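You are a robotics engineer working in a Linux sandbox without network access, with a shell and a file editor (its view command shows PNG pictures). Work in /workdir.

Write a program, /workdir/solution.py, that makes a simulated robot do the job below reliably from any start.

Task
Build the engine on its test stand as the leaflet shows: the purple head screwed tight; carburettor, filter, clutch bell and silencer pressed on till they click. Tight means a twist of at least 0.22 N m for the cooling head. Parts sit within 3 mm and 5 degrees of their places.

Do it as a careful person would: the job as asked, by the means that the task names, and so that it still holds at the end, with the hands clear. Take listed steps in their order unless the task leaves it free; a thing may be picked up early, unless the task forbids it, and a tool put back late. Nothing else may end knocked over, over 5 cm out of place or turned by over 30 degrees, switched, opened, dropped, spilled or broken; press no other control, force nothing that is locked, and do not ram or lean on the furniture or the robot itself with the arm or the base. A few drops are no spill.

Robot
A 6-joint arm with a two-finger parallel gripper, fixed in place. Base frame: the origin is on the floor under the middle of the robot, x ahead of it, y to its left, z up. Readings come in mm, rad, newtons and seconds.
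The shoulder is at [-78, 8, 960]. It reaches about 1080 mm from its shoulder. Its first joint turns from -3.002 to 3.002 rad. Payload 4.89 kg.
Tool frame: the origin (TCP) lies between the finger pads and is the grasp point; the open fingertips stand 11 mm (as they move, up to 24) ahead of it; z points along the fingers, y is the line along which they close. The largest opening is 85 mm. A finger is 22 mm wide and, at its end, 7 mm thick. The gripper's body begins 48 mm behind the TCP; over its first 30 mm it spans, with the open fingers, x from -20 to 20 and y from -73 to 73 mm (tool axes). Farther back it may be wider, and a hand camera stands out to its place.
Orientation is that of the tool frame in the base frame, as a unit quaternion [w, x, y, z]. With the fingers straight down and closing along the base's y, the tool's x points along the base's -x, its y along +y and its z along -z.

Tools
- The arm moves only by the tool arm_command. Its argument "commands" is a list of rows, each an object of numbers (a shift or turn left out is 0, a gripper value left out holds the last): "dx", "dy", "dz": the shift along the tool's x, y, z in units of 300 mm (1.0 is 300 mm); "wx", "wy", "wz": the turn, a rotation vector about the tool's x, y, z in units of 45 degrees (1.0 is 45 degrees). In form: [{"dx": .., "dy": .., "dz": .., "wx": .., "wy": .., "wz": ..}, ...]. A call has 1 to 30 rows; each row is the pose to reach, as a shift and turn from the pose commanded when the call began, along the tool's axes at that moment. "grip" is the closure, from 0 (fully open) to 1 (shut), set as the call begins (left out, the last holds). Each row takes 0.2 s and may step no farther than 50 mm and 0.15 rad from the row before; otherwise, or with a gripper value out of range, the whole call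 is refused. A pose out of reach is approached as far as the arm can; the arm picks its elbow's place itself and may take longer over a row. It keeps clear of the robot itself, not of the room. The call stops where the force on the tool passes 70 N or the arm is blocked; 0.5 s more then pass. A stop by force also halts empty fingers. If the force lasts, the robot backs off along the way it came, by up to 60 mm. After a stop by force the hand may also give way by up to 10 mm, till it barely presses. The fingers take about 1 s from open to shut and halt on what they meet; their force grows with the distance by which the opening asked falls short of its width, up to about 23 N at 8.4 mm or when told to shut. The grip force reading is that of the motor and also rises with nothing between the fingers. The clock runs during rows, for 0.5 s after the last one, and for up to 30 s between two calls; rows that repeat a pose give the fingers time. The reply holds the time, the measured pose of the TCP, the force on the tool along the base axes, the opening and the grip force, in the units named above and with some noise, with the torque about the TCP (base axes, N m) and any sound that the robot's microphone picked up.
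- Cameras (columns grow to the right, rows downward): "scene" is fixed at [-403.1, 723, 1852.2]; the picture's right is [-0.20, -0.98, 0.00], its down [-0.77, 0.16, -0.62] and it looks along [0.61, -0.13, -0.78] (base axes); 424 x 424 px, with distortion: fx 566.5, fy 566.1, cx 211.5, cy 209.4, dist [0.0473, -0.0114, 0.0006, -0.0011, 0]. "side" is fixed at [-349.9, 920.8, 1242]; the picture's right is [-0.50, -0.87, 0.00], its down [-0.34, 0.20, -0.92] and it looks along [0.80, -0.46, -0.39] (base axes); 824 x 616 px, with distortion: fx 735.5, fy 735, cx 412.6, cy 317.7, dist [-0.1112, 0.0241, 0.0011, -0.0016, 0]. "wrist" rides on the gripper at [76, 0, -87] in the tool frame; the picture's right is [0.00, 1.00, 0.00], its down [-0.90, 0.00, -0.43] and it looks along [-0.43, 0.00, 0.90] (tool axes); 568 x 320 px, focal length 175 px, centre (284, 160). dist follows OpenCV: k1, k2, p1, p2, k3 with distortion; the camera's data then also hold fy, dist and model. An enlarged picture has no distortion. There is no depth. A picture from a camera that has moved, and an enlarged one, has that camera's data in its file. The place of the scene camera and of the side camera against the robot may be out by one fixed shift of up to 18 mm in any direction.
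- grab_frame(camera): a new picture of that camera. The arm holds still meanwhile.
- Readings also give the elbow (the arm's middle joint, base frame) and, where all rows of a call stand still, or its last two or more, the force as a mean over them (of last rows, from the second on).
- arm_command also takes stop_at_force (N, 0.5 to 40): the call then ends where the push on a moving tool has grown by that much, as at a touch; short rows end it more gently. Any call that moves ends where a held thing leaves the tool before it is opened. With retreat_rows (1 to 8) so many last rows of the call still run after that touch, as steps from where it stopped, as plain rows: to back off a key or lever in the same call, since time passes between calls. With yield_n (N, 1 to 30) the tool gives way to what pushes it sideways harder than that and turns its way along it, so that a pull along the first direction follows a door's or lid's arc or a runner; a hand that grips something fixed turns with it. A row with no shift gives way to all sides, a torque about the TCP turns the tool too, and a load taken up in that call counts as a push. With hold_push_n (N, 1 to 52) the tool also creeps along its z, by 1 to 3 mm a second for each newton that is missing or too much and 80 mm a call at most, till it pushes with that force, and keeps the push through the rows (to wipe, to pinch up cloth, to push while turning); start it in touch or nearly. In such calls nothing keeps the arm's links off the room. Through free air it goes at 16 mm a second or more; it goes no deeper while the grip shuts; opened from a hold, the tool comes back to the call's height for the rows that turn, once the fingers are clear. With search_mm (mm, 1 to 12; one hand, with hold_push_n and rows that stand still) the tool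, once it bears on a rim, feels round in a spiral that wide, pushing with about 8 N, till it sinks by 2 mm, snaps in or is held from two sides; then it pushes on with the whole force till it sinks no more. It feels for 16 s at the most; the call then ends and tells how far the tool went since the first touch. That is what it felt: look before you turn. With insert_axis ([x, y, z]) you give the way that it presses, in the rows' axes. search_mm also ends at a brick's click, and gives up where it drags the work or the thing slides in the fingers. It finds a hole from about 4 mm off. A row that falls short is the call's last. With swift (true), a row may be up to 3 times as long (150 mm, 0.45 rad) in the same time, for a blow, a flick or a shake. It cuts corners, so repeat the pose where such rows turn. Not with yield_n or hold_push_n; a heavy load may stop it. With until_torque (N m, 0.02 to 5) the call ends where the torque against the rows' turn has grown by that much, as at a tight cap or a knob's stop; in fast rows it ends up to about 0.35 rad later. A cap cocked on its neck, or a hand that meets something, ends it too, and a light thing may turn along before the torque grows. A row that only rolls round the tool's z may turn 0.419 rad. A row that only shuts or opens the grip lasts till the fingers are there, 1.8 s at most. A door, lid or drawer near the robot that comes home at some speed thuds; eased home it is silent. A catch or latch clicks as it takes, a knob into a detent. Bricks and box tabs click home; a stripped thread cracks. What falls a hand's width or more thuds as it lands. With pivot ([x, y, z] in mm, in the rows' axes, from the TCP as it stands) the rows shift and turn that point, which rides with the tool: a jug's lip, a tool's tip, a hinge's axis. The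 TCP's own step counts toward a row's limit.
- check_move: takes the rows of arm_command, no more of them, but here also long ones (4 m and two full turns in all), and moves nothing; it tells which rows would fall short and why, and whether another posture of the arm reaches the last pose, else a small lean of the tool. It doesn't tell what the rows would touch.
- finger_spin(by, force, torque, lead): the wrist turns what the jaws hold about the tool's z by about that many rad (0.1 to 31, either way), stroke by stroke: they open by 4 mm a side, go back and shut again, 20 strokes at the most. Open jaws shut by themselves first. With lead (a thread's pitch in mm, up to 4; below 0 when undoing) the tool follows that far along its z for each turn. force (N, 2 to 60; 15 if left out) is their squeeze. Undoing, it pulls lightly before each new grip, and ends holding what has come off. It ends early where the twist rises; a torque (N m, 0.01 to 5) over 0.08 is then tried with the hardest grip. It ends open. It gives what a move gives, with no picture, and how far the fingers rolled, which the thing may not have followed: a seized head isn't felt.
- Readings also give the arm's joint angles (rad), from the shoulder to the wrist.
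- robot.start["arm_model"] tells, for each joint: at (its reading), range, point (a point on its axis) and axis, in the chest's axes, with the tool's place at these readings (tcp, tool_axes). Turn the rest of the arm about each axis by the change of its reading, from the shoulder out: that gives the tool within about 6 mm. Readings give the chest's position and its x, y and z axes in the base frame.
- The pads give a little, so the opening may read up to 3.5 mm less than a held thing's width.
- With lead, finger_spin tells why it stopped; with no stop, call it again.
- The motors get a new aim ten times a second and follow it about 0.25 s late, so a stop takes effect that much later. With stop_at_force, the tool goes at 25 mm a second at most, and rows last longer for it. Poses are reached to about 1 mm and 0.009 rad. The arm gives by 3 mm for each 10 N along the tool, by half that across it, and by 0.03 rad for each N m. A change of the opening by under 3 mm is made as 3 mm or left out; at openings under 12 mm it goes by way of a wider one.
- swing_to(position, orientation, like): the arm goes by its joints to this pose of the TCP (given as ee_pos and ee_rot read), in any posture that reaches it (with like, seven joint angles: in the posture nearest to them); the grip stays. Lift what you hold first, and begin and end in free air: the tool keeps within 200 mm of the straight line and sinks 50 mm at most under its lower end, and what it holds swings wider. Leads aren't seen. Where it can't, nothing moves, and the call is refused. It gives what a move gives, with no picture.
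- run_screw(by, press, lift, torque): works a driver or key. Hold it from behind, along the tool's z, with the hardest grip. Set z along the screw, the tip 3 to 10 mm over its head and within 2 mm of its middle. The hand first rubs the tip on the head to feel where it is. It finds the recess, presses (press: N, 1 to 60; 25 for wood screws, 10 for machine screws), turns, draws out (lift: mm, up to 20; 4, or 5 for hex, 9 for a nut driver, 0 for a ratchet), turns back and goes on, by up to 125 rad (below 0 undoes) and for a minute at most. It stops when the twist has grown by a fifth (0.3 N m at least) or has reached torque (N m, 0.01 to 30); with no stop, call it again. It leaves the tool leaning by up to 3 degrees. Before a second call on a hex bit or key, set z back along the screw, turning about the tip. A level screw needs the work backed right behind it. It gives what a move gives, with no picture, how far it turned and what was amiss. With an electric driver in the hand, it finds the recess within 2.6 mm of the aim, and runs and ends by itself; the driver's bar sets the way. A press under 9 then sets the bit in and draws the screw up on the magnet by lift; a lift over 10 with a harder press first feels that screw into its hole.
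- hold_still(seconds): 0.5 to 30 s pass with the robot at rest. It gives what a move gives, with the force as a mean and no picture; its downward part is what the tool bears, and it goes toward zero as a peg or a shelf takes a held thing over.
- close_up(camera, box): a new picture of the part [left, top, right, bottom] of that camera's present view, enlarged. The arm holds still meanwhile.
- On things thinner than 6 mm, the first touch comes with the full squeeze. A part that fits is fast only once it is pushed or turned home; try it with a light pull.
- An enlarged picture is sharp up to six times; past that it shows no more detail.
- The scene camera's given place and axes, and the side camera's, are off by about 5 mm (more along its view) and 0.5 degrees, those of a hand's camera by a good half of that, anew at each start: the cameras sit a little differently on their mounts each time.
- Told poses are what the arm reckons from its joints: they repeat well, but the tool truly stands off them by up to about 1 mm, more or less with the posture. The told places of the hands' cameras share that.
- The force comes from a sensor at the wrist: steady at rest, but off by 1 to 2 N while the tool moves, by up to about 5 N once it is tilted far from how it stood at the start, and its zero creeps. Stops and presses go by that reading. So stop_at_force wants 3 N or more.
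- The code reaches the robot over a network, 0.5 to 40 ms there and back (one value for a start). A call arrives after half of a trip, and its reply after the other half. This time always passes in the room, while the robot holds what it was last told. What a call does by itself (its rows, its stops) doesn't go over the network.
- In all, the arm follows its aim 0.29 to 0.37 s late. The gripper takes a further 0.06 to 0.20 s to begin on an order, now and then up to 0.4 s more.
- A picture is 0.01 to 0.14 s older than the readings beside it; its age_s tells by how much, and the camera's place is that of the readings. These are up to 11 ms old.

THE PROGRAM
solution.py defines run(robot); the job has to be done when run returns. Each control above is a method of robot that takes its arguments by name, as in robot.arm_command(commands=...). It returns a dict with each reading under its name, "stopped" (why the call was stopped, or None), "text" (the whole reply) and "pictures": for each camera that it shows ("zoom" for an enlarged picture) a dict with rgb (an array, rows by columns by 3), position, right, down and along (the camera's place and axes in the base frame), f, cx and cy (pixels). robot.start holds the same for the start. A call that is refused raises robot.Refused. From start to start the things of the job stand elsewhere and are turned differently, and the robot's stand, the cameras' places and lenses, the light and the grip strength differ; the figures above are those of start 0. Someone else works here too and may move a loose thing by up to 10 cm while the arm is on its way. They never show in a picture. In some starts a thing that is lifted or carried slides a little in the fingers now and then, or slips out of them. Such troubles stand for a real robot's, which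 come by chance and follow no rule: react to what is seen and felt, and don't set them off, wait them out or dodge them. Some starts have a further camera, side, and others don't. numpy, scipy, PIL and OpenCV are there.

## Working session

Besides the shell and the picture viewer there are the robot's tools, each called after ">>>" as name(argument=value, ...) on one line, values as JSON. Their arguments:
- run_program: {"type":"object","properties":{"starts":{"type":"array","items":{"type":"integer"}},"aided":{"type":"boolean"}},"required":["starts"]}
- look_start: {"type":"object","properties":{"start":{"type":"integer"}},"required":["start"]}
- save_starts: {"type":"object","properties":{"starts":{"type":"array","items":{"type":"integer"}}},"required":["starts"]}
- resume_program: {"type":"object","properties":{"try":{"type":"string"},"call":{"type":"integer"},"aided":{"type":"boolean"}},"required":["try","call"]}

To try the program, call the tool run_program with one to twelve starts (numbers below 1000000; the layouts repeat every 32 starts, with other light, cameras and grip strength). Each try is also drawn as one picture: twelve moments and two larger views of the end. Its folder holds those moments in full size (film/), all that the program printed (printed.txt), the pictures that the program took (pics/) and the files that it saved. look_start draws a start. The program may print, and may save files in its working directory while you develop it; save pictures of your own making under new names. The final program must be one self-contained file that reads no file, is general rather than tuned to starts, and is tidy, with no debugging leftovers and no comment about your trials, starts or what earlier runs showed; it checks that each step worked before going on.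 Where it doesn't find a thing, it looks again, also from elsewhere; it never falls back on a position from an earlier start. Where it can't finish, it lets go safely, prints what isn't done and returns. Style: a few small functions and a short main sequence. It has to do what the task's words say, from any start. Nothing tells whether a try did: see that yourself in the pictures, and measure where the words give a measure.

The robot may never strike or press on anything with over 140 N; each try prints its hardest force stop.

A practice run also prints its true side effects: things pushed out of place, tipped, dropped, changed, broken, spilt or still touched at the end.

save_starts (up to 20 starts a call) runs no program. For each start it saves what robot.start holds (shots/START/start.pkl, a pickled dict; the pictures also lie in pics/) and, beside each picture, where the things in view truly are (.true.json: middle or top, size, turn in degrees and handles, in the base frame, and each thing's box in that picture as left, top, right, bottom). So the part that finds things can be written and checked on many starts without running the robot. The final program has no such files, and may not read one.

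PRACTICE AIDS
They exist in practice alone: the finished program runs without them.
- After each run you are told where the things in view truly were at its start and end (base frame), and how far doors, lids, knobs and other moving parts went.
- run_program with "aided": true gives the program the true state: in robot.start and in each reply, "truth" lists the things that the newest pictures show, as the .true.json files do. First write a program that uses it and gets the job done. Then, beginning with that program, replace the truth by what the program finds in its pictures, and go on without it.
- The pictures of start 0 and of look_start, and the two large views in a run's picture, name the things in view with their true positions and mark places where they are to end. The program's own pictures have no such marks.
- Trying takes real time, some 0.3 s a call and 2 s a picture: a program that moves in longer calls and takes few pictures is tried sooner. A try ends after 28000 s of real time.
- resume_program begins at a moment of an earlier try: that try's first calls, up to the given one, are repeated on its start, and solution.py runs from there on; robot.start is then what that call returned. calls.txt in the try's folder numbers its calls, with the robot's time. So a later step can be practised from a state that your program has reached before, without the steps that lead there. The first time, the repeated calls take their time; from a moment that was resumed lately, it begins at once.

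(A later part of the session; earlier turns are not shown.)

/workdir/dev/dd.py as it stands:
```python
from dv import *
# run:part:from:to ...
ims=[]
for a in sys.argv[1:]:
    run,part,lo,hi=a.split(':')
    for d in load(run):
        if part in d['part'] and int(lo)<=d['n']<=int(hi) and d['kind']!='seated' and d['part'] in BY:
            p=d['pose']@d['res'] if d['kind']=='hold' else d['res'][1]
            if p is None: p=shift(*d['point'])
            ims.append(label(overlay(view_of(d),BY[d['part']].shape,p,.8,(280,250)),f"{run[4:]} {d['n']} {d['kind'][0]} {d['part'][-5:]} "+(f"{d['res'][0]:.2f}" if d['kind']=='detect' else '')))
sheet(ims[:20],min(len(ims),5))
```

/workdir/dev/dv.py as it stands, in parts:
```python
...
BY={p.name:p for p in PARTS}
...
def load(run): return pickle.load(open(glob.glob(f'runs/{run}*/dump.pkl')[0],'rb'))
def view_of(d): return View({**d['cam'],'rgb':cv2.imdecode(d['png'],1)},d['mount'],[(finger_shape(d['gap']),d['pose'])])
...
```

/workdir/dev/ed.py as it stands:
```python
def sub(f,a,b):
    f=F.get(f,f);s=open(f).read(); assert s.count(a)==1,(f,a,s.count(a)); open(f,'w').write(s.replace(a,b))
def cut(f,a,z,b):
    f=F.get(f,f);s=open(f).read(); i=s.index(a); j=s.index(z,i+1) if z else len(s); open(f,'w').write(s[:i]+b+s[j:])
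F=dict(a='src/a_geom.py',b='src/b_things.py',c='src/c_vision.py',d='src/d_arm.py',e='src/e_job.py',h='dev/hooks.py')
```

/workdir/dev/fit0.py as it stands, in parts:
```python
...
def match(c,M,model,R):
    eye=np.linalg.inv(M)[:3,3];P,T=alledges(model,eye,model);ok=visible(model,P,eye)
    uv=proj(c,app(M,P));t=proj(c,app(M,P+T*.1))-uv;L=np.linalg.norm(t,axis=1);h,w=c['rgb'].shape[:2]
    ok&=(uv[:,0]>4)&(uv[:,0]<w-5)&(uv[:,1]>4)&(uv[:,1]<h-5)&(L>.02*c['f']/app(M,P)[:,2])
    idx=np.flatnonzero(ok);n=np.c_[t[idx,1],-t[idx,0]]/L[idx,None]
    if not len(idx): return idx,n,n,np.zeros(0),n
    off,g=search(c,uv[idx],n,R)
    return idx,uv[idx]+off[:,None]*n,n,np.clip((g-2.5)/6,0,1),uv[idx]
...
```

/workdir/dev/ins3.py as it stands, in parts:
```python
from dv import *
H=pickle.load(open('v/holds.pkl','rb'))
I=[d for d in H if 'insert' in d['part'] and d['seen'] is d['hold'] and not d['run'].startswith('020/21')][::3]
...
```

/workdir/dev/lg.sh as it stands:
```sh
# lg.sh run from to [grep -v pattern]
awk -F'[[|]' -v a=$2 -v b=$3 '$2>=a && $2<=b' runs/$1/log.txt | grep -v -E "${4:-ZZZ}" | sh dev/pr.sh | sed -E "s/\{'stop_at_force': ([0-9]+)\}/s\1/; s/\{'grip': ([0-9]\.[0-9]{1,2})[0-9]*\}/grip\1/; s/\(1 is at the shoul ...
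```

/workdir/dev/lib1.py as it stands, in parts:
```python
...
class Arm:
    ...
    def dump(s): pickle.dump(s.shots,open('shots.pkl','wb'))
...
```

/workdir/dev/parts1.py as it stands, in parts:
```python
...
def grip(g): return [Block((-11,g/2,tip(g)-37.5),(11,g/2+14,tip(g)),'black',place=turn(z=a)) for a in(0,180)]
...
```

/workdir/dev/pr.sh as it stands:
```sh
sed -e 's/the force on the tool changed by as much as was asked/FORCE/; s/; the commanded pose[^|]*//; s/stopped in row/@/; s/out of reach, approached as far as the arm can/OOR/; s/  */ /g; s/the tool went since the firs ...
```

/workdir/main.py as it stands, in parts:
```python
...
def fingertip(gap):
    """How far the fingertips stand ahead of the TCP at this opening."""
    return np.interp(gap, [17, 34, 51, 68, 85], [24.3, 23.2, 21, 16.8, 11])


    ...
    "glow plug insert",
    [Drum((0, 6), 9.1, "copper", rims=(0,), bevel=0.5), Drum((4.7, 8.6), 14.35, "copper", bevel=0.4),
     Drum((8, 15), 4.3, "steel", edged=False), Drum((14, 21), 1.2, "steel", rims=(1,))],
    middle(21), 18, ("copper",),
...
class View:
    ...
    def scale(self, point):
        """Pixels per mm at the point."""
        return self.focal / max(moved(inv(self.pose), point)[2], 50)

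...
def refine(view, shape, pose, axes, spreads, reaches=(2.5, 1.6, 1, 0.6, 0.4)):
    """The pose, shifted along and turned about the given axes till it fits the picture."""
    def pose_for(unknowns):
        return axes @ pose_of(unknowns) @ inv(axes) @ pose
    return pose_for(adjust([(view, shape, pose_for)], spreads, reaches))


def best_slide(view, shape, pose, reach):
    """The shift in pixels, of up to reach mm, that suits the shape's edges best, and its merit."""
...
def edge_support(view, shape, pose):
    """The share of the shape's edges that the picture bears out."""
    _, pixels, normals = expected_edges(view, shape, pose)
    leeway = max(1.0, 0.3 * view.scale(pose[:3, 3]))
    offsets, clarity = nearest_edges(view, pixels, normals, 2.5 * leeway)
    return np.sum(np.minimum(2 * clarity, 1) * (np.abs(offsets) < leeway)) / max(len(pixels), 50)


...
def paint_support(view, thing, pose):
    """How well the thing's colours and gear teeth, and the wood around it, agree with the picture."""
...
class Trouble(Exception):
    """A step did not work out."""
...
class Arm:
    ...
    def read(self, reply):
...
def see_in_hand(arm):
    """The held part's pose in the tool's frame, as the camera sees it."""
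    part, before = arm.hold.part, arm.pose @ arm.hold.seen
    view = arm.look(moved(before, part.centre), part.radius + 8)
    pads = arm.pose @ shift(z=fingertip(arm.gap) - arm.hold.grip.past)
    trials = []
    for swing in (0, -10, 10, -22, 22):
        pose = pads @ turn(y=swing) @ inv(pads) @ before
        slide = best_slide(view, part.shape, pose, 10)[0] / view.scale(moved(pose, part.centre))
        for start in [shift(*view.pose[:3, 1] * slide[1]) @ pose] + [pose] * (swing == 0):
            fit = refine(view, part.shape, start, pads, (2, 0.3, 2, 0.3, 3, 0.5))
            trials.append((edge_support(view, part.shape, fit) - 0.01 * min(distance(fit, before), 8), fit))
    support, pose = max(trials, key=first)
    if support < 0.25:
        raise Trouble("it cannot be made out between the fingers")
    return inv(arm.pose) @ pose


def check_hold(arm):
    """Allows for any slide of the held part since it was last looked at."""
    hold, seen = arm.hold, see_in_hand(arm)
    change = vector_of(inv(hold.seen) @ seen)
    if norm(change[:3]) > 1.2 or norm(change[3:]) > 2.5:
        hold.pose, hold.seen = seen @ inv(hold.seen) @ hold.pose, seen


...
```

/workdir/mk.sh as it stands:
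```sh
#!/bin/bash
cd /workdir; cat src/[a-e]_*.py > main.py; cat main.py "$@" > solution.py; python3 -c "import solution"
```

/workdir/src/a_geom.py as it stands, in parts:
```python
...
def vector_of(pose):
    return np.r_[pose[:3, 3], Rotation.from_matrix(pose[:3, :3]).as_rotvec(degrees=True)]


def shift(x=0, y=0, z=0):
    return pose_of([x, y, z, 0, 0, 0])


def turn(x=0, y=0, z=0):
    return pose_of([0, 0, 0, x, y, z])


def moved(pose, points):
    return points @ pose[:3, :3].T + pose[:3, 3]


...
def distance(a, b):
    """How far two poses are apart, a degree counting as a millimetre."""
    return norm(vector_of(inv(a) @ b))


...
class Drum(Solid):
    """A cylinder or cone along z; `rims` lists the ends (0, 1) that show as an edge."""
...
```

```bash
cd /workdir && export OMP_NUM_THREADS=1 && python3 - <<'EOF'
exec(open('dev/ed.py').read())
sub('b','''Drum((4.7, 8.6), 14.35, "copper", bevel=0.4),
     Drum((8, 15), 4.3, "steel", edged=False), Drum((14, 21), 1.2, "steel", rims=(1,))],''',
'''Drum((5.2, 9.5), 14.45, "copper", rims=(0,)),
     Drum((9.4, 10), (14.45, 13.9), "copper", rims=(1,)),
     Drum((8, 15), 4.1, "steel", rims=(1,)), Drum((14, 21), 1.2, "steel", rims=(1,))],''')
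EOF
./mk.sh dev/hooks.py; cat > dev/ih.py <<'EOF'
from dv import *
from multiprocessing import Pool
H=pickle.load(open('v/holds.pkl','rb'))
def go(d):
    view=view_of(d);part=BY[d['part']];before=d['pose']@d['seen']
    pads = d['pose'] @ shift(z=fingertip(d['gap']) - d['grip']['past']);T=[]
    for swing in (0, -10, 10, -22, 22):
        pose = pads @ turn(y=swing) @ inv(pads) @ before
        slide = best_slide(view, part.shape, pose, 10)[0] / view.scale(moved(pose, part.centre))
        for start in [shift(*view.pose[:3, 1] * slide[1]) @ pose] + [pose] * (swing == 0):
            fit = refine(view, part.shape, start, pads, (2, 0.3, 2, 0.3, 3, 0.5))
            T.append((edge_support(view, part.shape, fit),paint_support(view,part,fit),distance(fit,before),*vector_of(inv(pads)@fit@inv(before)@pads)[[0,2,4]]))
    return np.array(T)
with Pool(2) as p: R=p.map(go,H)
pickle.dump([(d['run'],d['n'],d['part'],d['seen'] is d['hold'],r) for d,r in zip(H,R)],open('v/ih.pkl','wb'))
EOF
time python3 dev/ih.py; cat > dev/ih2.py <<'EOF'
import pickle,numpy as np
for run,n,part,first,T in pickle.load(open('v/ih.pkl','rb')):
    a=np.argmax(T[:,0]-.01*np.minimum(T[:,2],8)); b=np.argmax(T[:,0]*T[:,1]/T[:,1].max()-.01*np.minimum(T[:,2],8))
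    if max(T[a,2],T[b,2])>3.6:
        f=lambda t:'e%.2f p%.2f (%.1f %.1f %.0f)'%tuple(t[[0,1,3,4,5]])
        print(run,n,part[-6:],'first' if first else '', '| stay',f(T[1]),'| old',f(T[a]),'| new',f(T[b]) if a!=b else '=')
EOF
python3 dev/ih2.py | head -60
```

```text
012/1 62 l tank first | stay e0.63 p0.64 (-2.0 3.5 2) | old e0.63 p0.64 (-2.0 3.5 2) | new =
012/1 77 l tank first | stay e0.68 p0.84 (-2.5 3.9 0) | old e0.69 p0.84 (-2.5 3.9 0) | new =
012/1 267 h bell first | stay e0.92 p0.57 (-1.3 3.7 -1) | old e0.92 p0.57 (-1.3 3.7 -1) | new =
012/2 56 l tank first | stay e0.64 p0.76 (-2.4 4.1 -0) | old e0.64 p0.76 (-2.4 4.1 -0) | new =
012/2 123 g head first | stay e0.85 p0.80 (-1.5 3.2 -0) | old e0.85 p0.80 (-1.5 3.2 -0) | new =
012/2 145 rettor first | stay e0.74 p0.80 (-1.0 3.1 -1) | old e0.75 p0.80 (-1.0 3.1 -1) | new =
012/29 41 l tank first | stay e0.67 p0.81 (-2.9 4.3 0) | old e0.67 p0.81 (-2.9 4.3 0) | new =
012/29 68  liner first | stay e0.79 p0.74 (-1.3 3.6 -0) | old e0.81 p0.74 (-1.3 3.6 -0) | new =
012/29 148 g head first | stay e0.83 p0.80 (-1.7 3.2 -1) | old e0.83 p0.80 (-1.7 3.2 -1) | new =
012/29 170 rettor first | stay e0.64 p0.78 (-1.0 3.1 -2) | old e0.64 p0.78 (-1.0 3.1 -2) | new =
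012/29 196 filter first | stay e0.64 p0.75 (-2.2 3.7 -0) | old e0.64 p0.75 (-2.2 3.7 -0) | new =
012/29 221 ywheel first | stay e0.77 p0.68 (-1.5 3.4 -0) | old e0.77 p0.68 (-1.5 3.4 -0) | new =
012/29 244 h bell first | stay e0.90 p0.57 (-1.5 3.7 -1) | old e0.90 p0.57 (-1.5 3.7 -1) | new =
012/3 38 l tank first | stay e0.67 p0.73 (-2.1 4.1 -0) | old e0.67 p0.73 (-2.1 4.1 -0) | new =
012/3 137 g head first | stay e0.68 p0.60 (-2.0 2.8 3) | old e0.92 p0.63 (-1.5 3.5 -0) | new =
012/3 167 g head first | stay e0.74 p0.79 (-1.6 2.9 -1) | old e0.75 p0.79 (-1.6 2.9 -1) | new =
012/3 191 rettor first | stay e0.65 p0.80 (-1.3 2.9 -3) | old e0.66 p0.80 (-1.3 2.9 -3) | new =
012/3 305 h bell  | stay e0.27 p0.57 (0.3 -0.2 -0) | old e0.41 p0.55 (0.6 -1.4 -21) | new =
012/3 313 h bell  | stay e0.43 p0.59 (-0.4 -2.4 -0) | old e0.69 p0.57 (1.6 -4.8 9) | new =
012/4 43 l tank first | stay e0.69 p0.64 (-2.5 3.8 0) | old e0.69 p0.64 (-2.5 3.8 0) | new =
012/5 39 l tank first | stay e0.60 p0.78 (-2.2 3.6 0) | old e0.63 p0.77 (-2.1 3.6 -0) | new =
012/5 111 g head first | stay e0.86 p0.81 (-1.9 3.4 0) | old e0.86 p0.81 (-1.9 3.4 0) | new =
012/5 135 g head first | stay e0.77 p0.82 (-1.4 2.9 -1) | old e0.78 p0.82 (-1.4 2.9 -1) | new =
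012/5 157 rettor first | stay e0.61 p0.79 (-0.6 2.5 -3) | old e0.61 p0.79 (-0.6 2.5 -3) | new =
012/5 184 filter first | stay e0.67 p0.76 (-1.8 3.2 0) | old e0.67 p0.76 (-1.8 3.2 0) | new =
012/5 235 h bell first | stay e0.91 p0.57 (-1.5 3.7 -1) | old e0.91 p0.57 (-1.4 3.7 -1) | new =
012/6 40 l tank first | stay e0.70 p0.60 (-2.0 4.1 -0) | old e0.70 p0.60 (-2.0 4.1 -0) | new =
012/6 66  liner first | stay e0.77 p0.73 (-1.2 3.3 -0) | old e0.77 p0.73 (-1.2 3.3 -0) | new =
012/6 123 g head first | stay e0.76 p0.80 (-1.4 3.4 -1) | old e0.76 p0.80 (-1.4 3.4 -1) | new =
012/6 162 rettor first | stay e0.68 p0.74 (-1.3 3.1 -2) | old e0.68 p0.74 (-1.2 3.1 -2) | new =
012/6 215 ywheel first | stay e0.79 p0.71 (-1.9 3.4 -0) | old e0.79 p0.71 (-1.9 3.4 -0) | new =
012/6 236 h bell first | stay e0.92 p0.56 (-1.7 4.0 -1) | old e0.92 p0.56 (-1.7 4.0 -1) | new =
012/7 37 l tank first | stay e0.70 p0.77 (-2.7 3.9 -0) | old e0.70 p0.77 (-2.7 3.9 -0) | new =
012/7 130 g head first | stay e0.74 p0.80 (-1.5 3.2 -1) | old e0.74 p0.80 (-1.5 3.2 -1) | new e0.74 p0.80 (-1.5 3.2 -1)
012/7 186 filter  | stay e0.51 p0.55 (-0.6 2.6 -5) | old e0.50 p0.54 (-0.0 2.6 -3) | new =
012/7 233 h bell first | stay e0.88 p0.58 (-1.2 3.5 -1) | old e0.88 p0.58 (-1.2 3.5 -1) | new =
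013/11 103 insert  | stay e0.62 p0.63 (0.1 0.9 3) | old e0.87 p0.66 (0.1 3.1 11) | new =
013/3 148 filter  | stay e0.70 p0.56 (-0.6 0.3 -3) | old e0.70 p0.56 (-0.6 0.3 -3) | new =
014/8 430 ywheel  | stay e0.40 p0.52 (-1.2 -1.2 1) | old e0.75 p0.53 (-2.1 -1.2 11) | new =
015/20 76 l tank  | stay e0.54 p0.59 (-0.9 4.3 5) | old e0.70 p0.60 (-0.2 4.8 2) | new =
015/20 253 insert first | stay e0.61 p0.59 (0.8 -0.9 -1) | old e0.93 p0.70 (-1.3 0.2 9) | new =
015/20 576 h bell first | stay e0.92 p0.60 (1.2 -2.0 6) | old e0.94 p0.60 (1.2 -2.0 6) | new =
019/14 74 l tank  | stay e0.33 p0.58 (-0.3 -1.1 -2) | old e0.56 p0.68 (4.2 4.0 2) | new =
019/14 84 l tank  | stay e0.72 p0.71 (-3.5 4.6 0) | old e0.72 p0.71 (-3.5 4.6 0) | new =
019/14 279 insert first | stay e0.70 p0.52 (-0.4 0.6 2) | old e0.88 p0.54 (-0.3 1.1 9) | new =
019/14 280 insert  | stay e0.55 p0.45 (1.4 -0.4 -1) | old e0.88 p0.53 (-1.3 0.7 9) | new =
019/16 942 h bell  | stay e0.21 p0.35 (0.3 0.3 -0) | old e0.36 p0.44 (3.1 0.9 -21) | new =
020/21 91 insert first | stay e0.93 p0.67 (1.8 -1.6 6) | old e0.95 p0.67 (2.0 -1.9 7) | new =
020/21 448 h bell  | stay e0.39 p0.28 (-1.4 0.7 1) | old e0.76 p0.39 (9.1 -1.0 1) | new =
020/22 90 insert first | stay e0.69 p0.67 (-0.3 -1.0 1) | old e0.89 p0.69 (-0.3 0.1 9) | new =
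022/128 125 insert first | stay e0.57 p0.59 (1.2 -0.7 -1) | old e0.94 p0.68 (-0.7 0.6 10) | new =
022/129 56 l tank  | stay e0.62 p0.54 (-0.7 0.7 -2) | old e0.73 p0.46 (6.5 5.3 26) | new e0.62 p0.54 (-0.7 0.7 -2)
022/129 97 l tank first | stay e0.76 p0.65 (-1.6 2.4 -3) | old e0.76 p0.65 (-1.6 2.4 -3) | new =
022/155 44 l tank  | stay e0.40 p0.62 (0.9 1.5 3) | old e0.40 p0.62 (0.9 1.5 3) | new e0.41 p0.64 (3.2 2.4 1)
022/155 53 l tank  | stay e0.53 p0.64 (-1.5 3.8 -0) | old e0.53 p0.64 (-1.5 3.8 -0) | new =
real	4m34.308s
user	8m52.442s
sys	0m0.679s
```

```bash
cd /workdir && export OMP_NUM_THREADS=1 && python3 dev/dd.py 022_start155:tank:38:60 && sh dev/lg.sh 022_start155 39 66 "detect| \. arm"
```

```text
[40|92] HOLD0 fuel tank (-0.4 -0.1 0.4 -0.1 -0.1 0.3) 0.69 gap 34.0 true (-0.8 0.5 -0.4)
[40|92] PICK fuel tank gap 34.0 post (343 -63) fit spin 90 lean 0 roll -0
[44|100] HOLD fuel tank (0.9 0.1 1.5 0.0 2.9 0.0) 0.42 gap 34.0 true (-0.7 0.7 5.1)
[45|100] sight (-0.2 -0.3 0.0) 0.72
[47|105] ! arm 22 s4 (395.7 618.2 809.3) F (-0.2 -0.7 1.1) g 34.0 37.2 @ 7: FORCE
[48|110] ! arm 22 s4 (393.1 614.8 809.0) F (0.8 0.0 -0.6) g 34.0 36.8 @ 20: FORCE
[49|115] ! arm 22 s4 (398.4 609.9 808.9) F (-0.3 1.3 0.0) g 34.0 37.0 @ 22: FORCE
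[51|119] ! arm 6 {'hold_push_n': 12} (399.2 615.8 799.4) F (-1.8 5.2 12.5) g 34.0 37.1 
[51|119] IN fuel tank False (0.0 -3.2 5.2 -0.4 -0.2 -0.1)
[53|121] HOLD fuel tank (-1.5 0.1 3.8 -0.0 -0.4 0.0) 0.53 gap 34.0 true (-1.9 0.0 3.9)
[54|121] sight (-0.1 -0.2 -0.0) 0.71
[56|127] ! arm 22 s4 (397.0 616.1 809.4) F (0.5 0.1 1.0) g 34.0 36.9 @ 13: FORCE
[57|131] ! arm 22 s4 (394.5 613.2 809.1) F (0.9 0.2 0.2) g 34.0 36.7 @ 18: FORCE
[58|135] ! arm 22 s4 (398.1 610.2 808.6) F (0.2 0.7 -0.1) g 34.0 36.8 @ 18: FORCE
[60|140] ! arm 6 {'hold_push_n': 12} (398.9 616.2 799.3) F (-2.1 2.6 12.5) g 34.0 37.1 
[60|140] IN fuel tank True (-0.4 -1.2 1.4 -0.4 0.1 -0.1)
[65|144] sight (-0.4 -0.2 0.1) 0.78
[66|144] SEATED fuel tank True (-0.1 -0.1 -0.7 0.4 -0.1 0.0) 0.70 true (-0.3 0.1 0.4)
```

View /workdir/v/m.png

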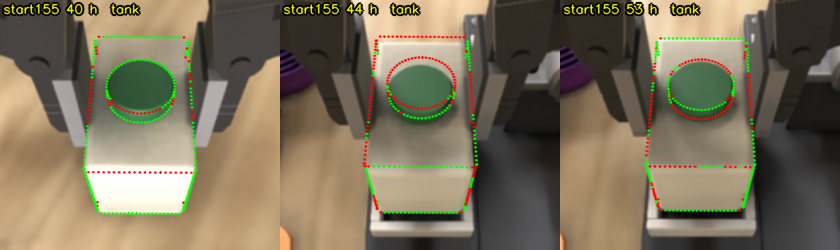

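```bash
cd /workdir && export OMP_NUM_THREADS=1 && python3 - <<'EOF'
exec(open('dev/ed.py').read())
cut('e','''    trials = []
    for swing in (0, -10, 10, -22, 22):''','def check_hold','''    starts = [before, shift(z=-5) @ before]
    for swing in (0, -10, 10, -22, 22):
        pose = pads @ turn(y=swing) @ inv(pads) @ before
        slide = best_slide(view, part.shape, pose, 10)[0] / view.scale(moved(pose, part.centre))
        starts.append(shift(*view.pose[:3, 1] * slide[1]) @ pose)
    poses = [refine(view, part.shape, start, pads, (2, 0.3, 2, 0.3, 3, 0.5)) for start in starts]
    paints = np.array([paint_support(view, part, pose) for pose in poses])
    supports = [paint * edge_support(view, part.shape, pose) - 0.01 * min(distance(pose, before), 8)
                for pose, paint in zip(poses, paints / paints.max())]
    if max(supports) < 0.25:
        raise Trouble("it cannot be made out between the fingers")
    return inv(arm.pose) @ poses[np.argmax(supports)]


''')
EOF
./mk.sh dev/hooks.py; cat > dev/ih3.py <<'EOF'
from dv import *
from types import SimpleNamespace as N
H=pickle.load(open('v/holds.pkl','rb'))
for d in H:
    if d['run'].startswith('022'):
        arm=N(pose=d['pose'],gap=d['gap'],hold=N(part=BY[d['part']],seen=d['seen'],grip=N(**d['grip'])),look=lambda *a:view_of(d))
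        r=see_in_hand(arm);P=shift(z=fingertip(arm.gap)-arm.hold.grip.past)
        if distance(r,d['seen'])>2.5: print(d['run'],d['n'],d['part'],vector_of(inv(P)@r@inv(d['seen'])@P).round(1))
EOF
python3 dev/ih3.py
```

```text
022/128 125 glow plug insert [-0.7 -0.2  0.6  0.1  9.5 -0. ]
022/128 166 carburettor [-0.2 -0.4  4.5  0.1  0.1  0.1]
022/128 194 air filter [-0.8  0.1  3.3 -0.1  1.5 -0. ]
022/129 56 fuel tank [-0.7 -0.1  0.7  0.  -2.4 -0.1]
022/129 97 fuel tank [-1.6 -0.2  2.4 -0.1 -3.2  0.1]
022/155 44 fuel tank [0.3 0.3 5.6 0.  0.3 0.1]
022/155 53 fuel tank [-1.9 -0.   5.6 -0.  -1.1 -0.3]
022/155 276 air filter [-0.9 -0.3  1.8  0.1 -1.3  0. ]
```

>>> run_program(starts=[161,169,170,171,172,173,174,175,176,177,178,179], aided=true)

```text
start 161: the program ran to its end; ended at 693 s after 297 calls; force stops 0; side effects: none; picture: runs/023_start161/film.png
truly, at the start (base frame, mm): cylinder liner middle [508.0, 483.0, 755.0], turned 70.0 degrees; glow plug insert middle [426.0, 527.0, 751.0], turned 10.0 degrees; flywheel middle [573.0, 565.0, 763.0], turned 135.0 degrees; fuel tank middle [535.0, 833.0, 762.0], turned -17.0 degrees; cooling head middle [268.0, 786.0, 764.0], turned 15.0 degrees; carburettor middle [338.0, 615.0, 758.0], turned 8.0 degrees; air filter middle [705.0, 562.0, 758.0], turned 61.0 degrees; silencer middle [313.0, 910.0, 757.0], turned -45.0 degrees; clutch bell middle [644.0, 629.0, 760.0], turned 135.0 degrees
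truly, at the end (base frame, mm): cylinder liner middle [491.0, 760.0, 827.0], turned 84.0 degrees; glow plug insert middle [491.0, 760.0, 848.0], turned 11.0 degrees; flywheel middle [546.0, 705.0, 790.0], turned 45.0 degrees; fuel tank middle [468.0, 688.0, 770.0], turned -45.0 degrees; cooling head middle [491.0, 760.0, 857.0], turned -25.0 degrees; carburettor middle [530.0, 722.0, 822.0], turned 135.0 degrees; air filter middle [530.0, 722.0, 848.0], turned 165.0 degrees; silencer middle [435.0, 816.0, 816.0], turned 45.0 degrees; clutch bell middle [558.0, 693.0, 790.0], turned -135.0 degrees; engine leaflet middle [725.0, 852.0, 873.0], turned -44.0 degrees

start 169: the program ran to its end; ended at 626 s after 256 calls; force stops 0; side effects: none; picture: runs/023_start169/film.png
truly, at the start (base frame, mm): cylinder liner middle [563.0, 799.0, 755.0], turned 92.0 degrees; glow plug insert middle [445.0, 624.0, 751.0], turned 108.0 degrees; flywheel middle [644.0, 494.0, 763.0], turned 135.0 degrees; fuel tank middle [298.0, 685.0, 762.0], turned -155.0 degrees; cooling head middle [247.0, 757.0, 764.0], turned -97.0 degrees; carburettor middle [581.0, 523.0, 758.0], turned 71.0 degrees; air filter middle [399.0, 718.0, 758.0], turned 47.0 degrees; silencer middle [384.0, 839.0, 757.0], turned -45.0 degrees; clutch bell middle [715.0, 558.0, 760.0], turned 135.0 degrees
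truly, at the end (base frame, mm): cylinder liner middle [562.0, 689.0, 827.0], turned 122.0 degrees; glow plug insert middle [562.0, 689.0, 848.0], turned 107.0 degrees; flywheel middle [617.0, 635.0, 790.0], turned -135.0 degrees; fuel tank middle [539.0, 618.0, 770.0], turned 135.0 degrees; cooling head middle [562.0, 689.0, 857.0], turned -135.0 degrees; carburettor middle [600.0, 651.0, 822.0], turned 134.0 degrees; air filter middle [600.0, 651.0, 848.0], turned 122.0 degrees; silencer middle [506.0, 746.0, 816.0], turned -141.0 degrees; clutch bell middle [629.0, 623.0, 790.0], turned -136.0 degrees; engine leaflet middle [757.0, 889.0, 873.0], turned -56.0 degrees
truly, parts that move: top desk cabinet drawer slides from 0 (shut) to 315 (open) mm: 0 at the start, 0 to 0 on the way, 0 at the end

start 170: the program ran to its end; ended at 778 s after 323 calls; force stops 0; side effects: none; picture: runs/023_start170/film.png
truly, at the start (base frame, mm): cylinder liner middle [668.0, 703.0, 755.0], turned 136.0 degrees; glow plug insert middle [777.0, 622.0, 751.0], turned 46.0 degrees; flywheel middle [644.0, 494.0, 763.0], turned 135.0 degrees; fuel tank middle [625.0, 411.0, 762.0], turned -111.0 degrees; cooling head middle [464.0, 871.0, 764.0], turned 115.0 degrees; carburettor middle [504.0, 419.0, 758.0], turned -99.0 degrees; air filter middle [417.0, 660.0, 758.0], turned -87.0 degrees; silencer middle [384.0, 839.0, 757.0], turned -45.0 degrees; clutch bell middle [715.0, 558.0, 760.0], turned 135.0 degrees
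truly, at the end (base frame, mm): cylinder liner middle [562.0, 690.0, 827.0], turned 165.0 degrees; flywheel middle [617.0, 635.0, 790.0], turned 45.0 degrees; fuel tank middle [539.0, 617.0, 770.0], turned -45.0 degrees; cooling head middle [562.0, 689.0, 857.0], turned 108.0 degrees; carburettor middle [600.0, 651.0, 822.0], turned -45.0 degrees; air filter middle [600.0, 651.0, 848.0], turned 3.0 degrees; silencer middle [506.0, 746.0, 816.0], turned 48.0 degrees; clutch bell middle [629.0, 623.0, 790.0], turned -135.0 degrees; engine leaflet middle [728.0, 916.0, 873.0], turned -55.0 degrees

start 171: the program ran to its end; ended at 730 s after 292 calls; force stops 0; side effects: none; picture: runs/023_start171/film.png
truly, at the start (base frame, mm): cylinder liner middle [479.0, 645.0, 755.0], turned 61.0 degrees; glow plug insert middle [284.0, 632.0, 751.0], turned -43.0 degrees; flywheel middle [679.0, 459.0, 763.0], turned 135.0 degrees; fuel tank middle [842.0, 480.0, 762.0], turned 158.0 degrees; cooling head middle [607.0, 755.0, 764.0], turned -63.0 degrees; carburettor middle [567.0, 352.0, 758.0], turned -115.0 degrees; air filter middle [768.0, 606.0, 758.0], turned 17.0 degrees; silencer middle [419.0, 804.0, 757.0], turned -45.0 degrees; clutch bell middle [750.0, 523.0, 760.0], turned 135.0 degrees
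truly, at the end (base frame, mm): cylinder liner middle [597.0, 654.0, 827.0], turned 61.0 degrees; glow plug insert middle [598.0, 655.0, 848.0], turned -58.0 degrees; flywheel middle [652.0, 600.0, 790.0], turned 45.0 degrees; fuel tank middle [574.0, 582.0, 770.0], turned -45.0 degrees; cooling head middle [597.0, 654.0, 857.0], turned -51.0 degrees; carburettor middle [635.0, 616.0, 822.0], turned -45.0 degrees; air filter middle [635.0, 616.0, 848.0], turned 149.0 degrees; silencer middle [541.0, 710.0, 816.0], turned 47.0 degrees; clutch bell middle [664.0, 587.0, 790.0], turned -136.0 degrees; engine leaflet middle [713.0, 879.0, 873.0], turned -43.0 degrees

start 172: the program ran to its end; ended at 874 s after 371 calls; force stops 0; side effects: none; picture: runs/023_start172/film.png
truly, at the start (base frame, mm): cylinder liner middle [621.0, 65.0, 755.0], turned -89.0 degrees; glow plug insert middle [753.0, 3.0, 751.0], turned 103.0 degrees; flywheel middle [755.0, -56.0, 763.0], turned 90.0 degrees; fuel tank middle [760.0, -167.0, 762.0], turned 138.0 degrees; cooling head middle [946.0, 318.0, 764.0], turned 77.0 degrees; carburettor middle [676.0, 339.0, 758.0], turned -153.0 degrees; air filter middle [942.0, 94.0, 758.0], turned -61.0 degrees; silencer middle [815.0, 372.0, 757.0], turned -90.0 degrees; clutch bell middle [850.0, -61.0, 760.0], turned 90.0 degrees
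truly, at the end (base frame, mm): cylinder liner middle [835.0, 139.0, 827.0], turned -89.0 degrees; glow plug insert middle [835.0, 139.0, 848.0], turned 102.0 degrees; flywheel middle [835.0, 63.0, 790.0], turned 0.0 degrees; fuel tank middle [768.0, 105.0, 770.0], turned -90.0 degrees; cooling head middle [835.0, 140.0, 857.0], turned 93.0 degrees; carburettor middle [835.0, 86.0, 822.0], turned -90.0 degrees; air filter middle [835.0, 86.0, 848.0], turned 14.0 degrees; silencer middle [835.0, 219.0, 816.0], turned 179.0 degrees; clutch bell middle [835.0, 45.0, 790.0], turned 180.0 degrees; engine leaflet middle [1104.0, 48.0, 873.0], turned -97.0 degrees
truly, parts that move: spare drawer slides from 0 (shut) to 95 (open) mm: 0 at the start, 0 to 0 on the way, 0 at the end; spacers drawer slides from 0 (shut) to 95 (open) mm: 0 at the start, 0 to 0 on the way, 0 at the end; washers drawer slides from 0 (shut) to 95 (open) mm: 0 at the start, 0 to 0 on the way, 0 at the end
[112] The glow plug insert: it is no longer where it was seen.
[260] The flywheel: it slipped out of the fingers.

start 173: the program ran to its end; ended at 731 s after 311 calls; force stops 0; side effects: none; picture: runs/023_start173/film.png
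truly, at the start (base frame, mm): cylinder liner middle [442.0, 845.0, 755.0], turned 163.0 degrees; glow plug insert middle [526.0, 835.0, 751.0], turned 133.0 degrees; flywheel middle [573.0, 494.0, 763.0], turned 135.0 degrees; fuel tank middle [510.0, 521.0, 762.0], turned -144.0 degrees; cooling head middle [394.0, 687.0, 764.0], turned -18.0 degrees; carburettor middle [644.0, 385.0, 758.0], turned -141.0 degrees; air filter middle [296.0, 675.0, 758.0], turned 141.0 degrees; silencer middle [313.0, 839.0, 757.0], turned -45.0 degrees; clutch bell middle [644.0, 558.0, 760.0], turned 135.0 degrees
truly, at the end (base frame, mm): cylinder liner middle [491.0, 689.0, 827.0], turned -166.0 degrees; glow plug insert middle [491.0, 689.0, 848.0], turned 167.0 degrees; flywheel middle [546.0, 635.0, 790.0], turned -135.0 degrees; fuel tank middle [468.0, 617.0, 770.0], turned -45.0 degrees; cooling head middle [491.0, 689.0, 857.0], turned -70.0 degrees; carburettor middle [530.0, 651.0, 822.0], turned -45.0 degrees; air filter middle [530.0, 651.0, 848.0], turned -144.0 degrees; silencer middle [435.0, 746.0, 816.0], turned 47.0 degrees; clutch bell middle [558.0, 623.0, 790.0], turned 45.0 degrees; engine leaflet middle [634.0, 923.0, 873.0], turned -44.0 degrees
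[74] The cylinder liner: it is no longer where it was seen.

start 174: the program ran to its end; ended at 704 s after 300 calls; force stops 0; side effects: none; picture: runs/023_start174/film.png
truly, at the start (base frame, mm): cylinder liner middle [662.0, 693.0, 755.0], turned -76.0 degrees; glow plug insert middle [684.0, 545.0, 751.0], turned 48.0 degrees; flywheel middle [680.0, 459.0, 763.0], turned 135.0 degrees; fuel tank middle [364.0, 583.0, 762.0], turned -81.0 degrees; cooling head middle [329.0, 706.0, 764.0], turned -170.0 degrees; carburettor middle [543.0, 420.0, 758.0], turned -155.0 degrees; air filter middle [478.0, 631.0, 758.0], turned -122.0 degrees; silencer middle [419.0, 804.0, 757.0], turned -45.0 degrees; clutch bell middle [750.0, 523.0, 760.0], turned 135.0 degrees
truly, at the end (base frame, mm): cylinder liner middle [598.0, 654.0, 827.0], turned -24.0 degrees; glow plug insert middle [598.0, 654.0, 848.0], turned -13.0 degrees; flywheel middle [652.0, 600.0, 790.0], turned -135.0 degrees; fuel tank middle [574.0, 582.0, 770.0], turned -45.0 degrees; cooling head middle [598.0, 654.0, 857.0], turned 137.0 degrees; carburettor middle [636.0, 616.0, 822.0], turned -44.0 degrees; air filter middle [636.0, 616.0, 848.0], turned -32.0 degrees; silencer middle [541.0, 710.0, 816.0], turned -146.0 degrees; clutch bell middle [664.0, 587.0, 790.0], turned 45.0 degrees; engine leaflet middle [685.0, 887.0, 873.0], turned -49.0 degrees
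[80] The cylinder liner: the fingers did not close on it.

start 175: the program ran to its end; ended at 663 s after 282 calls; force stops 0; side effects: none; picture: runs/023_start175/film.png
truly, at the start (base frame, mm): cylinder liner middle [273.0, 723.0, 755.0], turned -71.0 degrees; glow plug insert middle [773.0, 453.0, 751.0], turned 88.0 degrees; flywheel middle [680.0, 459.0, 763.0], turned 135.0 degrees; fuel tank middle [647.0, 523.0, 762.0], turned 58.0 degrees; cooling head middle [383.0, 565.0, 764.0], turned 38.0 degrees; carburettor middle [415.0, 508.0, 758.0], turned 16.0 degrees; air filter middle [494.0, 690.0, 758.0], turned -93.0 degrees; silencer middle [419.0, 804.0, 757.0], turned -45.0 degrees; clutch bell middle [750.0, 523.0, 760.0], turned 135.0 degrees
truly, at the end (base frame, mm): cylinder liner middle [597.0, 654.0, 827.0], turned -80.0 degrees; glow plug insert middle [597.0, 654.0, 848.0], turned 73.0 degrees; flywheel middle [652.0, 600.0, 790.0], turned 45.0 degrees; fuel tank middle [574.0, 582.0, 770.0], turned 135.0 degrees; cooling head middle [598.0, 654.0, 857.0], turned -19.0 degrees; carburettor middle [636.0, 616.0, 822.0], turned 135.0 degrees; air filter middle [636.0, 616.0, 848.0], turned 41.0 degrees; silencer middle [541.0, 710.0, 816.0], turned -138.0 degrees; clutch bell middle [664.0, 587.0, 790.0], turned 45.0 degrees; engine leaflet middle [817.0, 778.0, 873.0], turned -36.0 degrees
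truly, parts that move: top desk cabinet drawer slides from 0 (shut) to 315 (open) mm: 0 at the start, 0 to 0 on the way, 0 at the end
[69] The cylinder liner: it is no longer where it was seen.

start 176: the program ran to its end; ended at 607 s after 257 calls; force stops 0; side effects: none; picture: runs/023_start176/film.png
truly, at the start (base frame, mm): cylinder liner middle [204.0, 800.0, 755.0], turned 104.0 degrees; glow plug insert middle [601.0, 663.0, 751.0], turned -142.0 degrees; flywheel middle [573.0, 565.0, 763.0], turned 135.0 degrees; fuel tank middle [360.0, 578.0, 762.0], turned -179.0 degrees; cooling head middle [263.0, 704.0, 764.0], turned -132.0 degrees; carburettor middle [364.0, 827.0, 758.0], turned -96.0 degrees; air filter middle [644.0, 704.0, 758.0], turned 48.0 degrees; silencer middle [313.0, 910.0, 757.0], turned -45.0 degrees; clutch bell middle [644.0, 629.0, 760.0], turned 135.0 degrees
truly, at the end (base frame, mm): cylinder liner middle [491.0, 761.0, 827.0], turned 75.0 degrees; glow plug insert middle [491.0, 761.0, 848.0], turned -97.0 degrees; flywheel middle [546.0, 706.0, 790.0], turned -135.0 degrees; fuel tank middle [468.0, 688.0, 770.0], turned -45.0 degrees; cooling head middle [491.0, 760.0, 857.0], turned -167.0 degrees; carburettor middle [530.0, 722.0, 822.0], turned -45.0 degrees; air filter middle [530.0, 722.0, 848.0], turned 138.0 degrees; silencer middle [435.0, 816.0, 816.0], turned 45.0 degrees; clutch bell middle [558.0, 693.0, 790.0], turned -136.0 degrees; engine leaflet middle [688.0, 956.0, 873.0], turned -32.0 degrees
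truly, parts that move: top desk cabinet drawer slides from 0 (shut) to 315 (open) mm: 0 at the start, 0 to 0 on the way, 0 at the end

start 177: the program ran to its end; ended at 653 s after 279 calls; force stops 0; side effects: none; picture: runs/023_start177/film.png
truly, at the start (base frame, mm): cylinder liner middle [702.0, 511.0, 755.0], turned 41.0 degrees; glow plug insert middle [624.0, 748.0, 751.0], turned 63.0 degrees; flywheel middle [715.0, 424.0, 763.0], turned 135.0 degrees; fuel tank middle [781.0, 581.0, 762.0], turned 25.0 degrees; cooling head middle [465.0, 586.0, 764.0], turned -104.0 degrees; carburettor middle [617.0, 446.0, 758.0], turned -77.0 degrees; air filter middle [798.0, 370.0, 758.0], turned 93.0 degrees; silencer middle [455.0, 769.0, 757.0], turned -45.0 degrees; clutch bell middle [786.0, 487.0, 760.0], turned 135.0 degrees
truly, at the end (base frame, mm): cylinder liner middle [632.0, 619.0, 827.0], turned 16.0 degrees; glow plug insert middle [632.0, 619.0, 848.0], turned 93.0 degrees; flywheel middle [687.0, 564.0, 790.0], turned 44.0 degrees; fuel tank middle [610.0, 547.0, 770.0], turned -45.0 degrees; cooling head middle [633.0, 619.0, 857.0], turned -134.0 degrees; carburettor middle [671.0, 581.0, 822.0], turned -45.0 degrees; air filter middle [671.0, 581.0, 848.0], turned -148.0 degrees; silencer middle [577.0, 675.0, 816.0], turned -136.0 degrees; clutch bell middle [700.0, 552.0, 790.0], turned 46.0 degrees; engine leaflet middle [803.0, 817.0, 873.0], turned -36.0 degrees

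start 178: the program ran to its end; ended at 629 s after 261 calls; force stops 0; side effects: none; picture: runs/023_start178/film.png
truly, at the start (base frame, mm): cylinder liner middle [622.0, -111.0, 755.0], turned 117.0 degrees; glow plug insert middle [793.0, 162.0, 751.0], turned -130.0 degrees; flywheel middle [755.0, -156.0, 763.0], turned 90.0 degrees; fuel tank middle [692.0, -97.0, 762.0], turned 127.0 degrees; cooling head middle [670.0, 226.0, 764.0], turned -133.0 degrees; carburettor middle [903.0, -86.0, 758.0], turned 161.0 degrees; air filter middle [924.0, 130.0, 758.0], turned -138.0 degrees; silencer middle [815.0, 272.0, 757.0], turned -90.0 degrees; clutch bell middle [850.0, -161.0, 760.0], turned 90.0 degrees
truly, at the end (base frame, mm): cylinder liner middle [835.0, 40.0, 827.0], turned 148.0 degrees; glow plug insert middle [835.0, 41.0, 848.0], turned -131.0 degrees; flywheel middle [835.0, -37.0, 790.0], turned 180.0 degrees; fuel tank middle [768.0, 5.0, 770.0], turned -90.0 degrees; cooling head middle [835.0, 40.0, 857.0], turned -176.0 degrees; carburettor middle [835.0, -14.0, 822.0], turned -90.0 degrees; air filter middle [835.0, -14.0, 848.0], turned -48.0 degrees; silencer middle [835.0, 119.0, 816.0], turned 180.0 degrees; clutch bell middle [835.0, -55.0, 790.0], turned 180.0 degrees; engine leaflet middle [1083.0, 111.0, 873.0], turned -88.0 degrees
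truly, parts that move: spare drawer slides from 0 (shut) to 95 (open) mm: 0 at the start, 0 to 0 on the way, 0 at the end
[225] The silencer: it slipped out of the fingers.

start 179: the program ran to its end; ended at 846 s after 358 calls; force stops 0; side effects: none; picture: runs/023_start179/film.png
truly, at the start (base frame, mm): cylinder liner middle [598.0, 695.0, 755.0], turned 143.0 degrees; glow plug insert middle [406.0, 559.0, 751.0], turned -159.0 degrees; flywheel middle [538.0, 530.0, 763.0], turned 135.0 degrees; fuel tank middle [485.0, 807.0, 762.0], turned 109.0 degrees; cooling head middle [200.0, 804.0, 764.0], turned 38.0 degrees; carburettor middle [617.0, 488.0, 758.0], turned -169.0 degrees; air filter middle [309.0, 754.0, 758.0], turned 121.0 degrees; silencer middle [278.0, 875.0, 757.0], turned -45.0 degrees; clutch bell middle [609.0, 594.0, 760.0], turned 135.0 degrees
truly, at the end (base frame, mm): cylinder liner middle [456.0, 725.0, 827.0], turned 142.0 degrees; glow plug insert middle [455.0, 725.0, 848.0], turned -159.0 degrees; flywheel middle [510.0, 671.0, 790.0], turned 45.0 degrees; fuel tank middle [432.0, 653.0, 770.0], turned 135.0 degrees; cooling head middle [456.0, 725.0, 857.0], turned -15.0 degrees; carburettor middle [494.0, 687.0, 822.0], turned -45.0 degrees; air filter middle [494.0, 687.0, 848.0], turned -164.0 degrees; silencer middle [400.0, 781.0, 816.0], turned 47.0 degrees; clutch bell middle [523.0, 658.0, 790.0], turned -135.0 degrees; engine leaflet middle [597.0, 912.0, 873.0], turned -48.0 degrees
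[211] The flywheel: it slipped out of the fingers.
[252] The flywheel: it slipped out of the fingers.
```

```bash
cd /workdir; grep "SEATED glow" runs/023_start170/log.txt | head -2; grep -H "MOVED" runs/023*/log.txt | sed 's/runs.023_start//; s/.log.txt//' | head -14; grep -H -E " IN .*False|OOR|short by|blocked|crack" runs/023*/log.txt | sed 's/runs.023_start//; s/.log.txt//' | cut -c1-200| head -12; grep -h " fin " runs/023_start170/log.txt | cut -c1-520 | head -3; cat > dev/st.py <<'EOF'
import glob,re,collections,numpy as np,sys
R=collections.defaultdict(list)
for f in sorted(sum((glob.glob(f'runs/{a}*/log.txt') for a in sys.argv[1:]),[])):
    for l in open(f):
        m=re.match(r'\[(\d+)\|\d+\]\s+(HOLD0?|SEATED) (.*?)( True| False)? \((.*?)\) ([\d.]+)',l)
        if m and len(m[5].split())==6: R[m[2],m[3][-6:]].append((np.array(m[5].split(),float),float(m[6]),f[5:-8],m[1]))
for k in sorted(R):
    a=np.array([r[0] for r in R[k]]); s=np.array([r[1] for r in R[k]])
    big=[f"{r[2][9:]}:{r[3]}({r[0][0]:.0f},{r[0][2]:.0f},{r[0][4]:.0f})" for r in R[k] if np.linalg.norm(r[0])>3.2]
    print(*k,len(a),'sup',np.percentile(s,[0,50]).round(2),' '.join(big[:9]))
EOF
python3 dev/st.py 023
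```

```text
[160|349]  SEATED glow plug insert True (-0.0 0.3 0.3 -0.3 -0.2 0.0) 0.74 true (0.2 0.3 0.6)
172:[111|245] MOVED glow plug insert (753 3 751) (713 35 751)
172:[260|641] MOVED flywheel (700 12 760) (723 37 746)
173:[73|188] MOVED cylinder liner (279 590 755) (351 545 755)
174:[78|194] MOVED cylinder liner (428 512 755) (469 442 755)
175:[68|183] MOVED cylinder liner (273 723 755) (223 689 755)
178:[225|555] MOVED silencer (925 238 757) (935 227 754)
176:[208|526]  IN clutch bell False (-0.3 -0.0 8.3 -0.1 0.1 0.0)
177:[228|568]  IN clutch bell False (-0.2 -0.1 9.5 0.1 0.1 0.1)
[191|486]    ! fin 0 {'by': 25, 'force': 30, 'torque': 0.35, 'lead': 1.2} (562.3 689.5 883.8) F (0.5 0.1 0.2) g 65.2 0.1 fingers rolled: 18.326|strokes: 7
[192|537]    ! fin 0 {'by': 25, 'force': 30, 'torque': 0.35, 'lead': 1.2} (562.3 688.9 883.8) F (-0.2 -0.4 -0.1) g 64.8 0.0 fingers rolled: 7.069|strokes: 5|stopped: the twist at the wrist rose to the torque asked for
HOLD  liner 12 sup [0.73 0.78] 
HOLD filter 12 sup [0.55 0.62] 172:233(-1,3,1)
HOLD g head 12 sup [0.73 0.78] 
HOLD h bell 14 sup [0.89 0.92] 
HOLD insert 12 sup [0.9  0.93] 
HOLD l tank 12 sup [0.58 0.67] 
HOLD lencer 12 sup [0.62 0.7 ] 
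HOLD rettor 12 sup [0.64 0.74] 
HOLD ywheel 12 sup [0.76 0.78] 177:202(2,-3,-0)
HOLD0  liner 12 sup [0.69 0.74] 
HOLD0 filter 12 sup [0.56 0.64] 
HOLD0 g head 12 sup [0.71 0.8 ] 
HOLD0 h bell 12 sup [0.89 0.92] 
HOLD0 insert 12 sup [0.9  0.92] 
HOLD0 l tank 12 sup [0.52 0.7 ] 
HOLD0 lencer 13 sup [0.66 0.74] 
HOLD0 rettor 12 sup [0.32 0.66] 
HOLD0 ywheel 15 sup [0.74 0.8 ] 
SEATED  liner 12 sup [0.84 0.93] 
SEATED filter 12 sup [0.65 0.68] 
SEATED g head 12 sup [0.82 0.84] 
SEATED h bell 12 sup [0.93 0.95] 
SEATED insert 12 sup [0.65 0.88] 
SEATED l tank 24 sup [0.53 0.68] 
SEATED lencer 12 sup [0.64 0.74] 
SEATED rettor 12 sup [0.81 0.86] 
SEATED ywheel 12 sup [0.82 0.86] 
```

```bash
cd /workdir && sh dev/lg.sh 023_start176 196 220 "detect"; echo; sh dev/lg.sh 023_start177 219 240 "detect| \. arm"; grep -H "HOLD0 carb.* 0\.3[0-9] " runs/023*/log.txt
```

```text
[196|511] . arm 1 grip1.0 (648.8 624.0 773.7) F (-0.2 -0.7 -0.2) g 33.6 27.8 
[197|511] HOLD0 clutch bell (0.2 0.6 -0.6 0.0 -0.1 0.1) 0.94 gap 33.6 true (-0.2 -0.2 -0.5)
[197|511] PICK clutch bell gap 33.6 post (66 102) fit spin 0 lean 75 roll 0
[198|513] . arm 2 (648.6 624.0 849.0) F (-0.6 -0.8 -0.9) g 33.6 28.1 
[199|514] . arm 3 (583.1 668.7 849.6) F (-0.3 -1.0 -0.4) g 33.6 27.9 
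[200|516] . arm 4 (583.1 668.6 803.9) F (-0.4 -1.1 -0.2) g 33.6 27.7 
[201|516] HOLD clutch bell (-0.1 0.1 -0.1 0.0 -0.2 0.1) 0.97 gap 33.6 true (0.1 0.5 -0.3)
[202|516] sight (-0.8 0.2 -0.0) 0.78
[203|520] . arm 3 (576.8 674.3 803.3) F (-0.4 -0.4 -0.1) g 33.6 27.6 
[204|521] . arm 3 (577.1 674.1 804.6) F (0.0 -0.9 0.0) g 33.6 27.8 
[205|522] . arm 3 (576.0 673.6 803.3) F (0.0 -0.7 -0.2) g 33.6 28.0 
[206|524] ! arm 12 s5 (573.1 677.7 803.5) F (-0.2 0.1 -0.3) g 33.6 27.6 @ 6: FORCE
[206|524] adv (-0.4 -0.1 15.4 -0.1 0.1 0.0)
[207|525] ! arm 4 {'hold_push_n': 7} (569.3 681.8 803.6) F (3.0 0.3 -0.2) g 33.6 28.3 
[208|526] ! arm 7 s5 (568.0 682.6 803.6) F (0.4 1.4 0.1) g 33.6 27.4 @ 3: FORCE
[208|526] adv (-0.3 -0.0 8.3 -0.1 0.1 0.0)
[208|526] IN clutch bell False (-0.3 -0.0 8.3 -0.1 0.1 0.0)
[209|528] . arm 5 s15 (583.6 667.9 804.4) F (-0.7 -0.5 -0.3) g 33.6 27.3 
[210|528] HOLD clutch bell (0.3 -0.3 0.0 0.0 -0.2 0.2) 0.96 gap 33.6 true (-0.2 -0.4 -0.8)
[211|528] sight (-0.6 -0.3 0.0) 0.74
[212|532] . arm 3 (577.3 673.6 804.1) F (-0.2 -0.7 -0.2) g 33.6 27.9 
[213|533] ! arm 12 s5 (573.1 677.9 803.8) F (-0.2 -0.4 -0.1) g 33.6 27.7 @ 6: FORCE
[213|533] adv (-0.1 -0.1 14.8 -0.1 0.1 0.0)
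[214|535] ! arm 4 {'hold_push_n': 7} (568.0 683.0 803.9) F (1.9 -0.8 -2.9) g 33.6 27.5 
[215|536] ! arm 6 s5 (566.5 684.6 803.7) F (0.6 2.6 -3.0) g 33.6 28.4 @ 3: FORCE
[215|536] adv (-0.2 -0.2 5.4 -0.1 0.1 0.0)
[215|536] IN clutch bell True (-0.2 -0.2 5.4 -0.1 0.1 0.0)
[216|538] ! arm 8 {'hold_push_n': 20} (562.7 688.8 803.7) F (13.7 -13.7 -3.6) g 33.6 27.7 heard: snap
[217|540] . arm 2 (562.7 688.8 803.7) F (10.0 -10.8 -1.8) g 33.6 27.6 
[218|540] . arm 2 (562.8 688.8 803.7) F (6.3 -7.3 -1.2) g 33.6 27.5 
[219|542] . arm 2 (562.8 688.8 803.6) F (5.3 -4.1 -1.6) g 33.6 27.7 
[220|543] . arm 2 (562.8 688.8 803.6) F (4.2 -0.8 -1.9) g 33.6 28.0 

[219|556] HOLD0 clutch bell (0.1 0.4 -0.4 0.0 0.0 0.0) 0.90 gap 33.6 true (0.2 -0.4 -0.9)
[219|556] PICK clutch bell gap 33.6 post (34 115) fit spin 0 lean 75 roll 0
[223|560] HOLD clutch bell (-0.1 0.2 -0.1 0.0 -0.4 0.0) 0.91 gap 33.6 true (-0.1 0.5 -1.1)
[224|560] sight (-0.1 0.0 -0.1) 0.77
[226|565] ! arm 12 s5 (714.6 536.7 803.1) F (0.4 -0.7 -0.4) g 33.6 39.0 @ 6: FORCE
[226|565] adv (-0.2 -0.2 15.5 0.1 0.2 0.1)
[227|567] ! arm 4 {'hold_push_n': 7} (710.9 540.2 803.3) F (-0.1 -1.8 -0.3) g 33.6 39.6 
[228|568] ! arm 7 s5 (710.3 540.9 803.1) F (-0.1 -0.4 -0.7) g 33.6 39.5 @ 3: FORCE
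[228|568] adv (-0.2 -0.1 9.5 0.1 0.1 0.1)
[228|568] IN clutch bell False (-0.2 -0.1 9.5 0.1 0.1 0.1)
[230|569] HOLD clutch bell (-0.1 -0.3 0.1 0.0 -0.4 0.0) 0.90 gap 33.6 true (-0.8 -0.2 -0.6)
[231|569] sight (0.0 0.1 -0.1) 0.75
[235|577] ! arm 12 s5 (714.5 535.8 803.0) F (0.4 -1.3 -0.3) g 33.6 40.1 @ 6: FORCE
[235|577] adv (-0.3 0.6 16.2 0.1 0.1 0.1)
[236|579] ! arm 4 {'hold_push_n': 7} (711.7 539.5 803.0) F (0.5 -1.7 -0.3) g 33.6 39.8 
[237|584] ! arm 4 {'hold_push_n': 7, 'search_mm': 3} (705.2 546.8 803.2) F (0.2 -3.2 -0.6) g 33.6 39.4 went: [0.4, 0.2, 0.0]|@ 4: it sank and bears again, or is held from two sides
[237|584] IN clutch bell True (-0.1 -0.8 1.9 0.0 0.1 0.9)
[238|586] ! arm 8 {'hold_push_n': 20} (703.7 547.5 803.4) F (12.0 -16.5 -1.4) g 33.6 39.7 heard: snap
runs/023_start178/log.txt:[131|382]  HOLD0 carburettor (-0.8 0.6 1.4 -0.0 -1.6 0.0) 0.32 gap 13.7 true (-0.8 0.4 -0.2)
```

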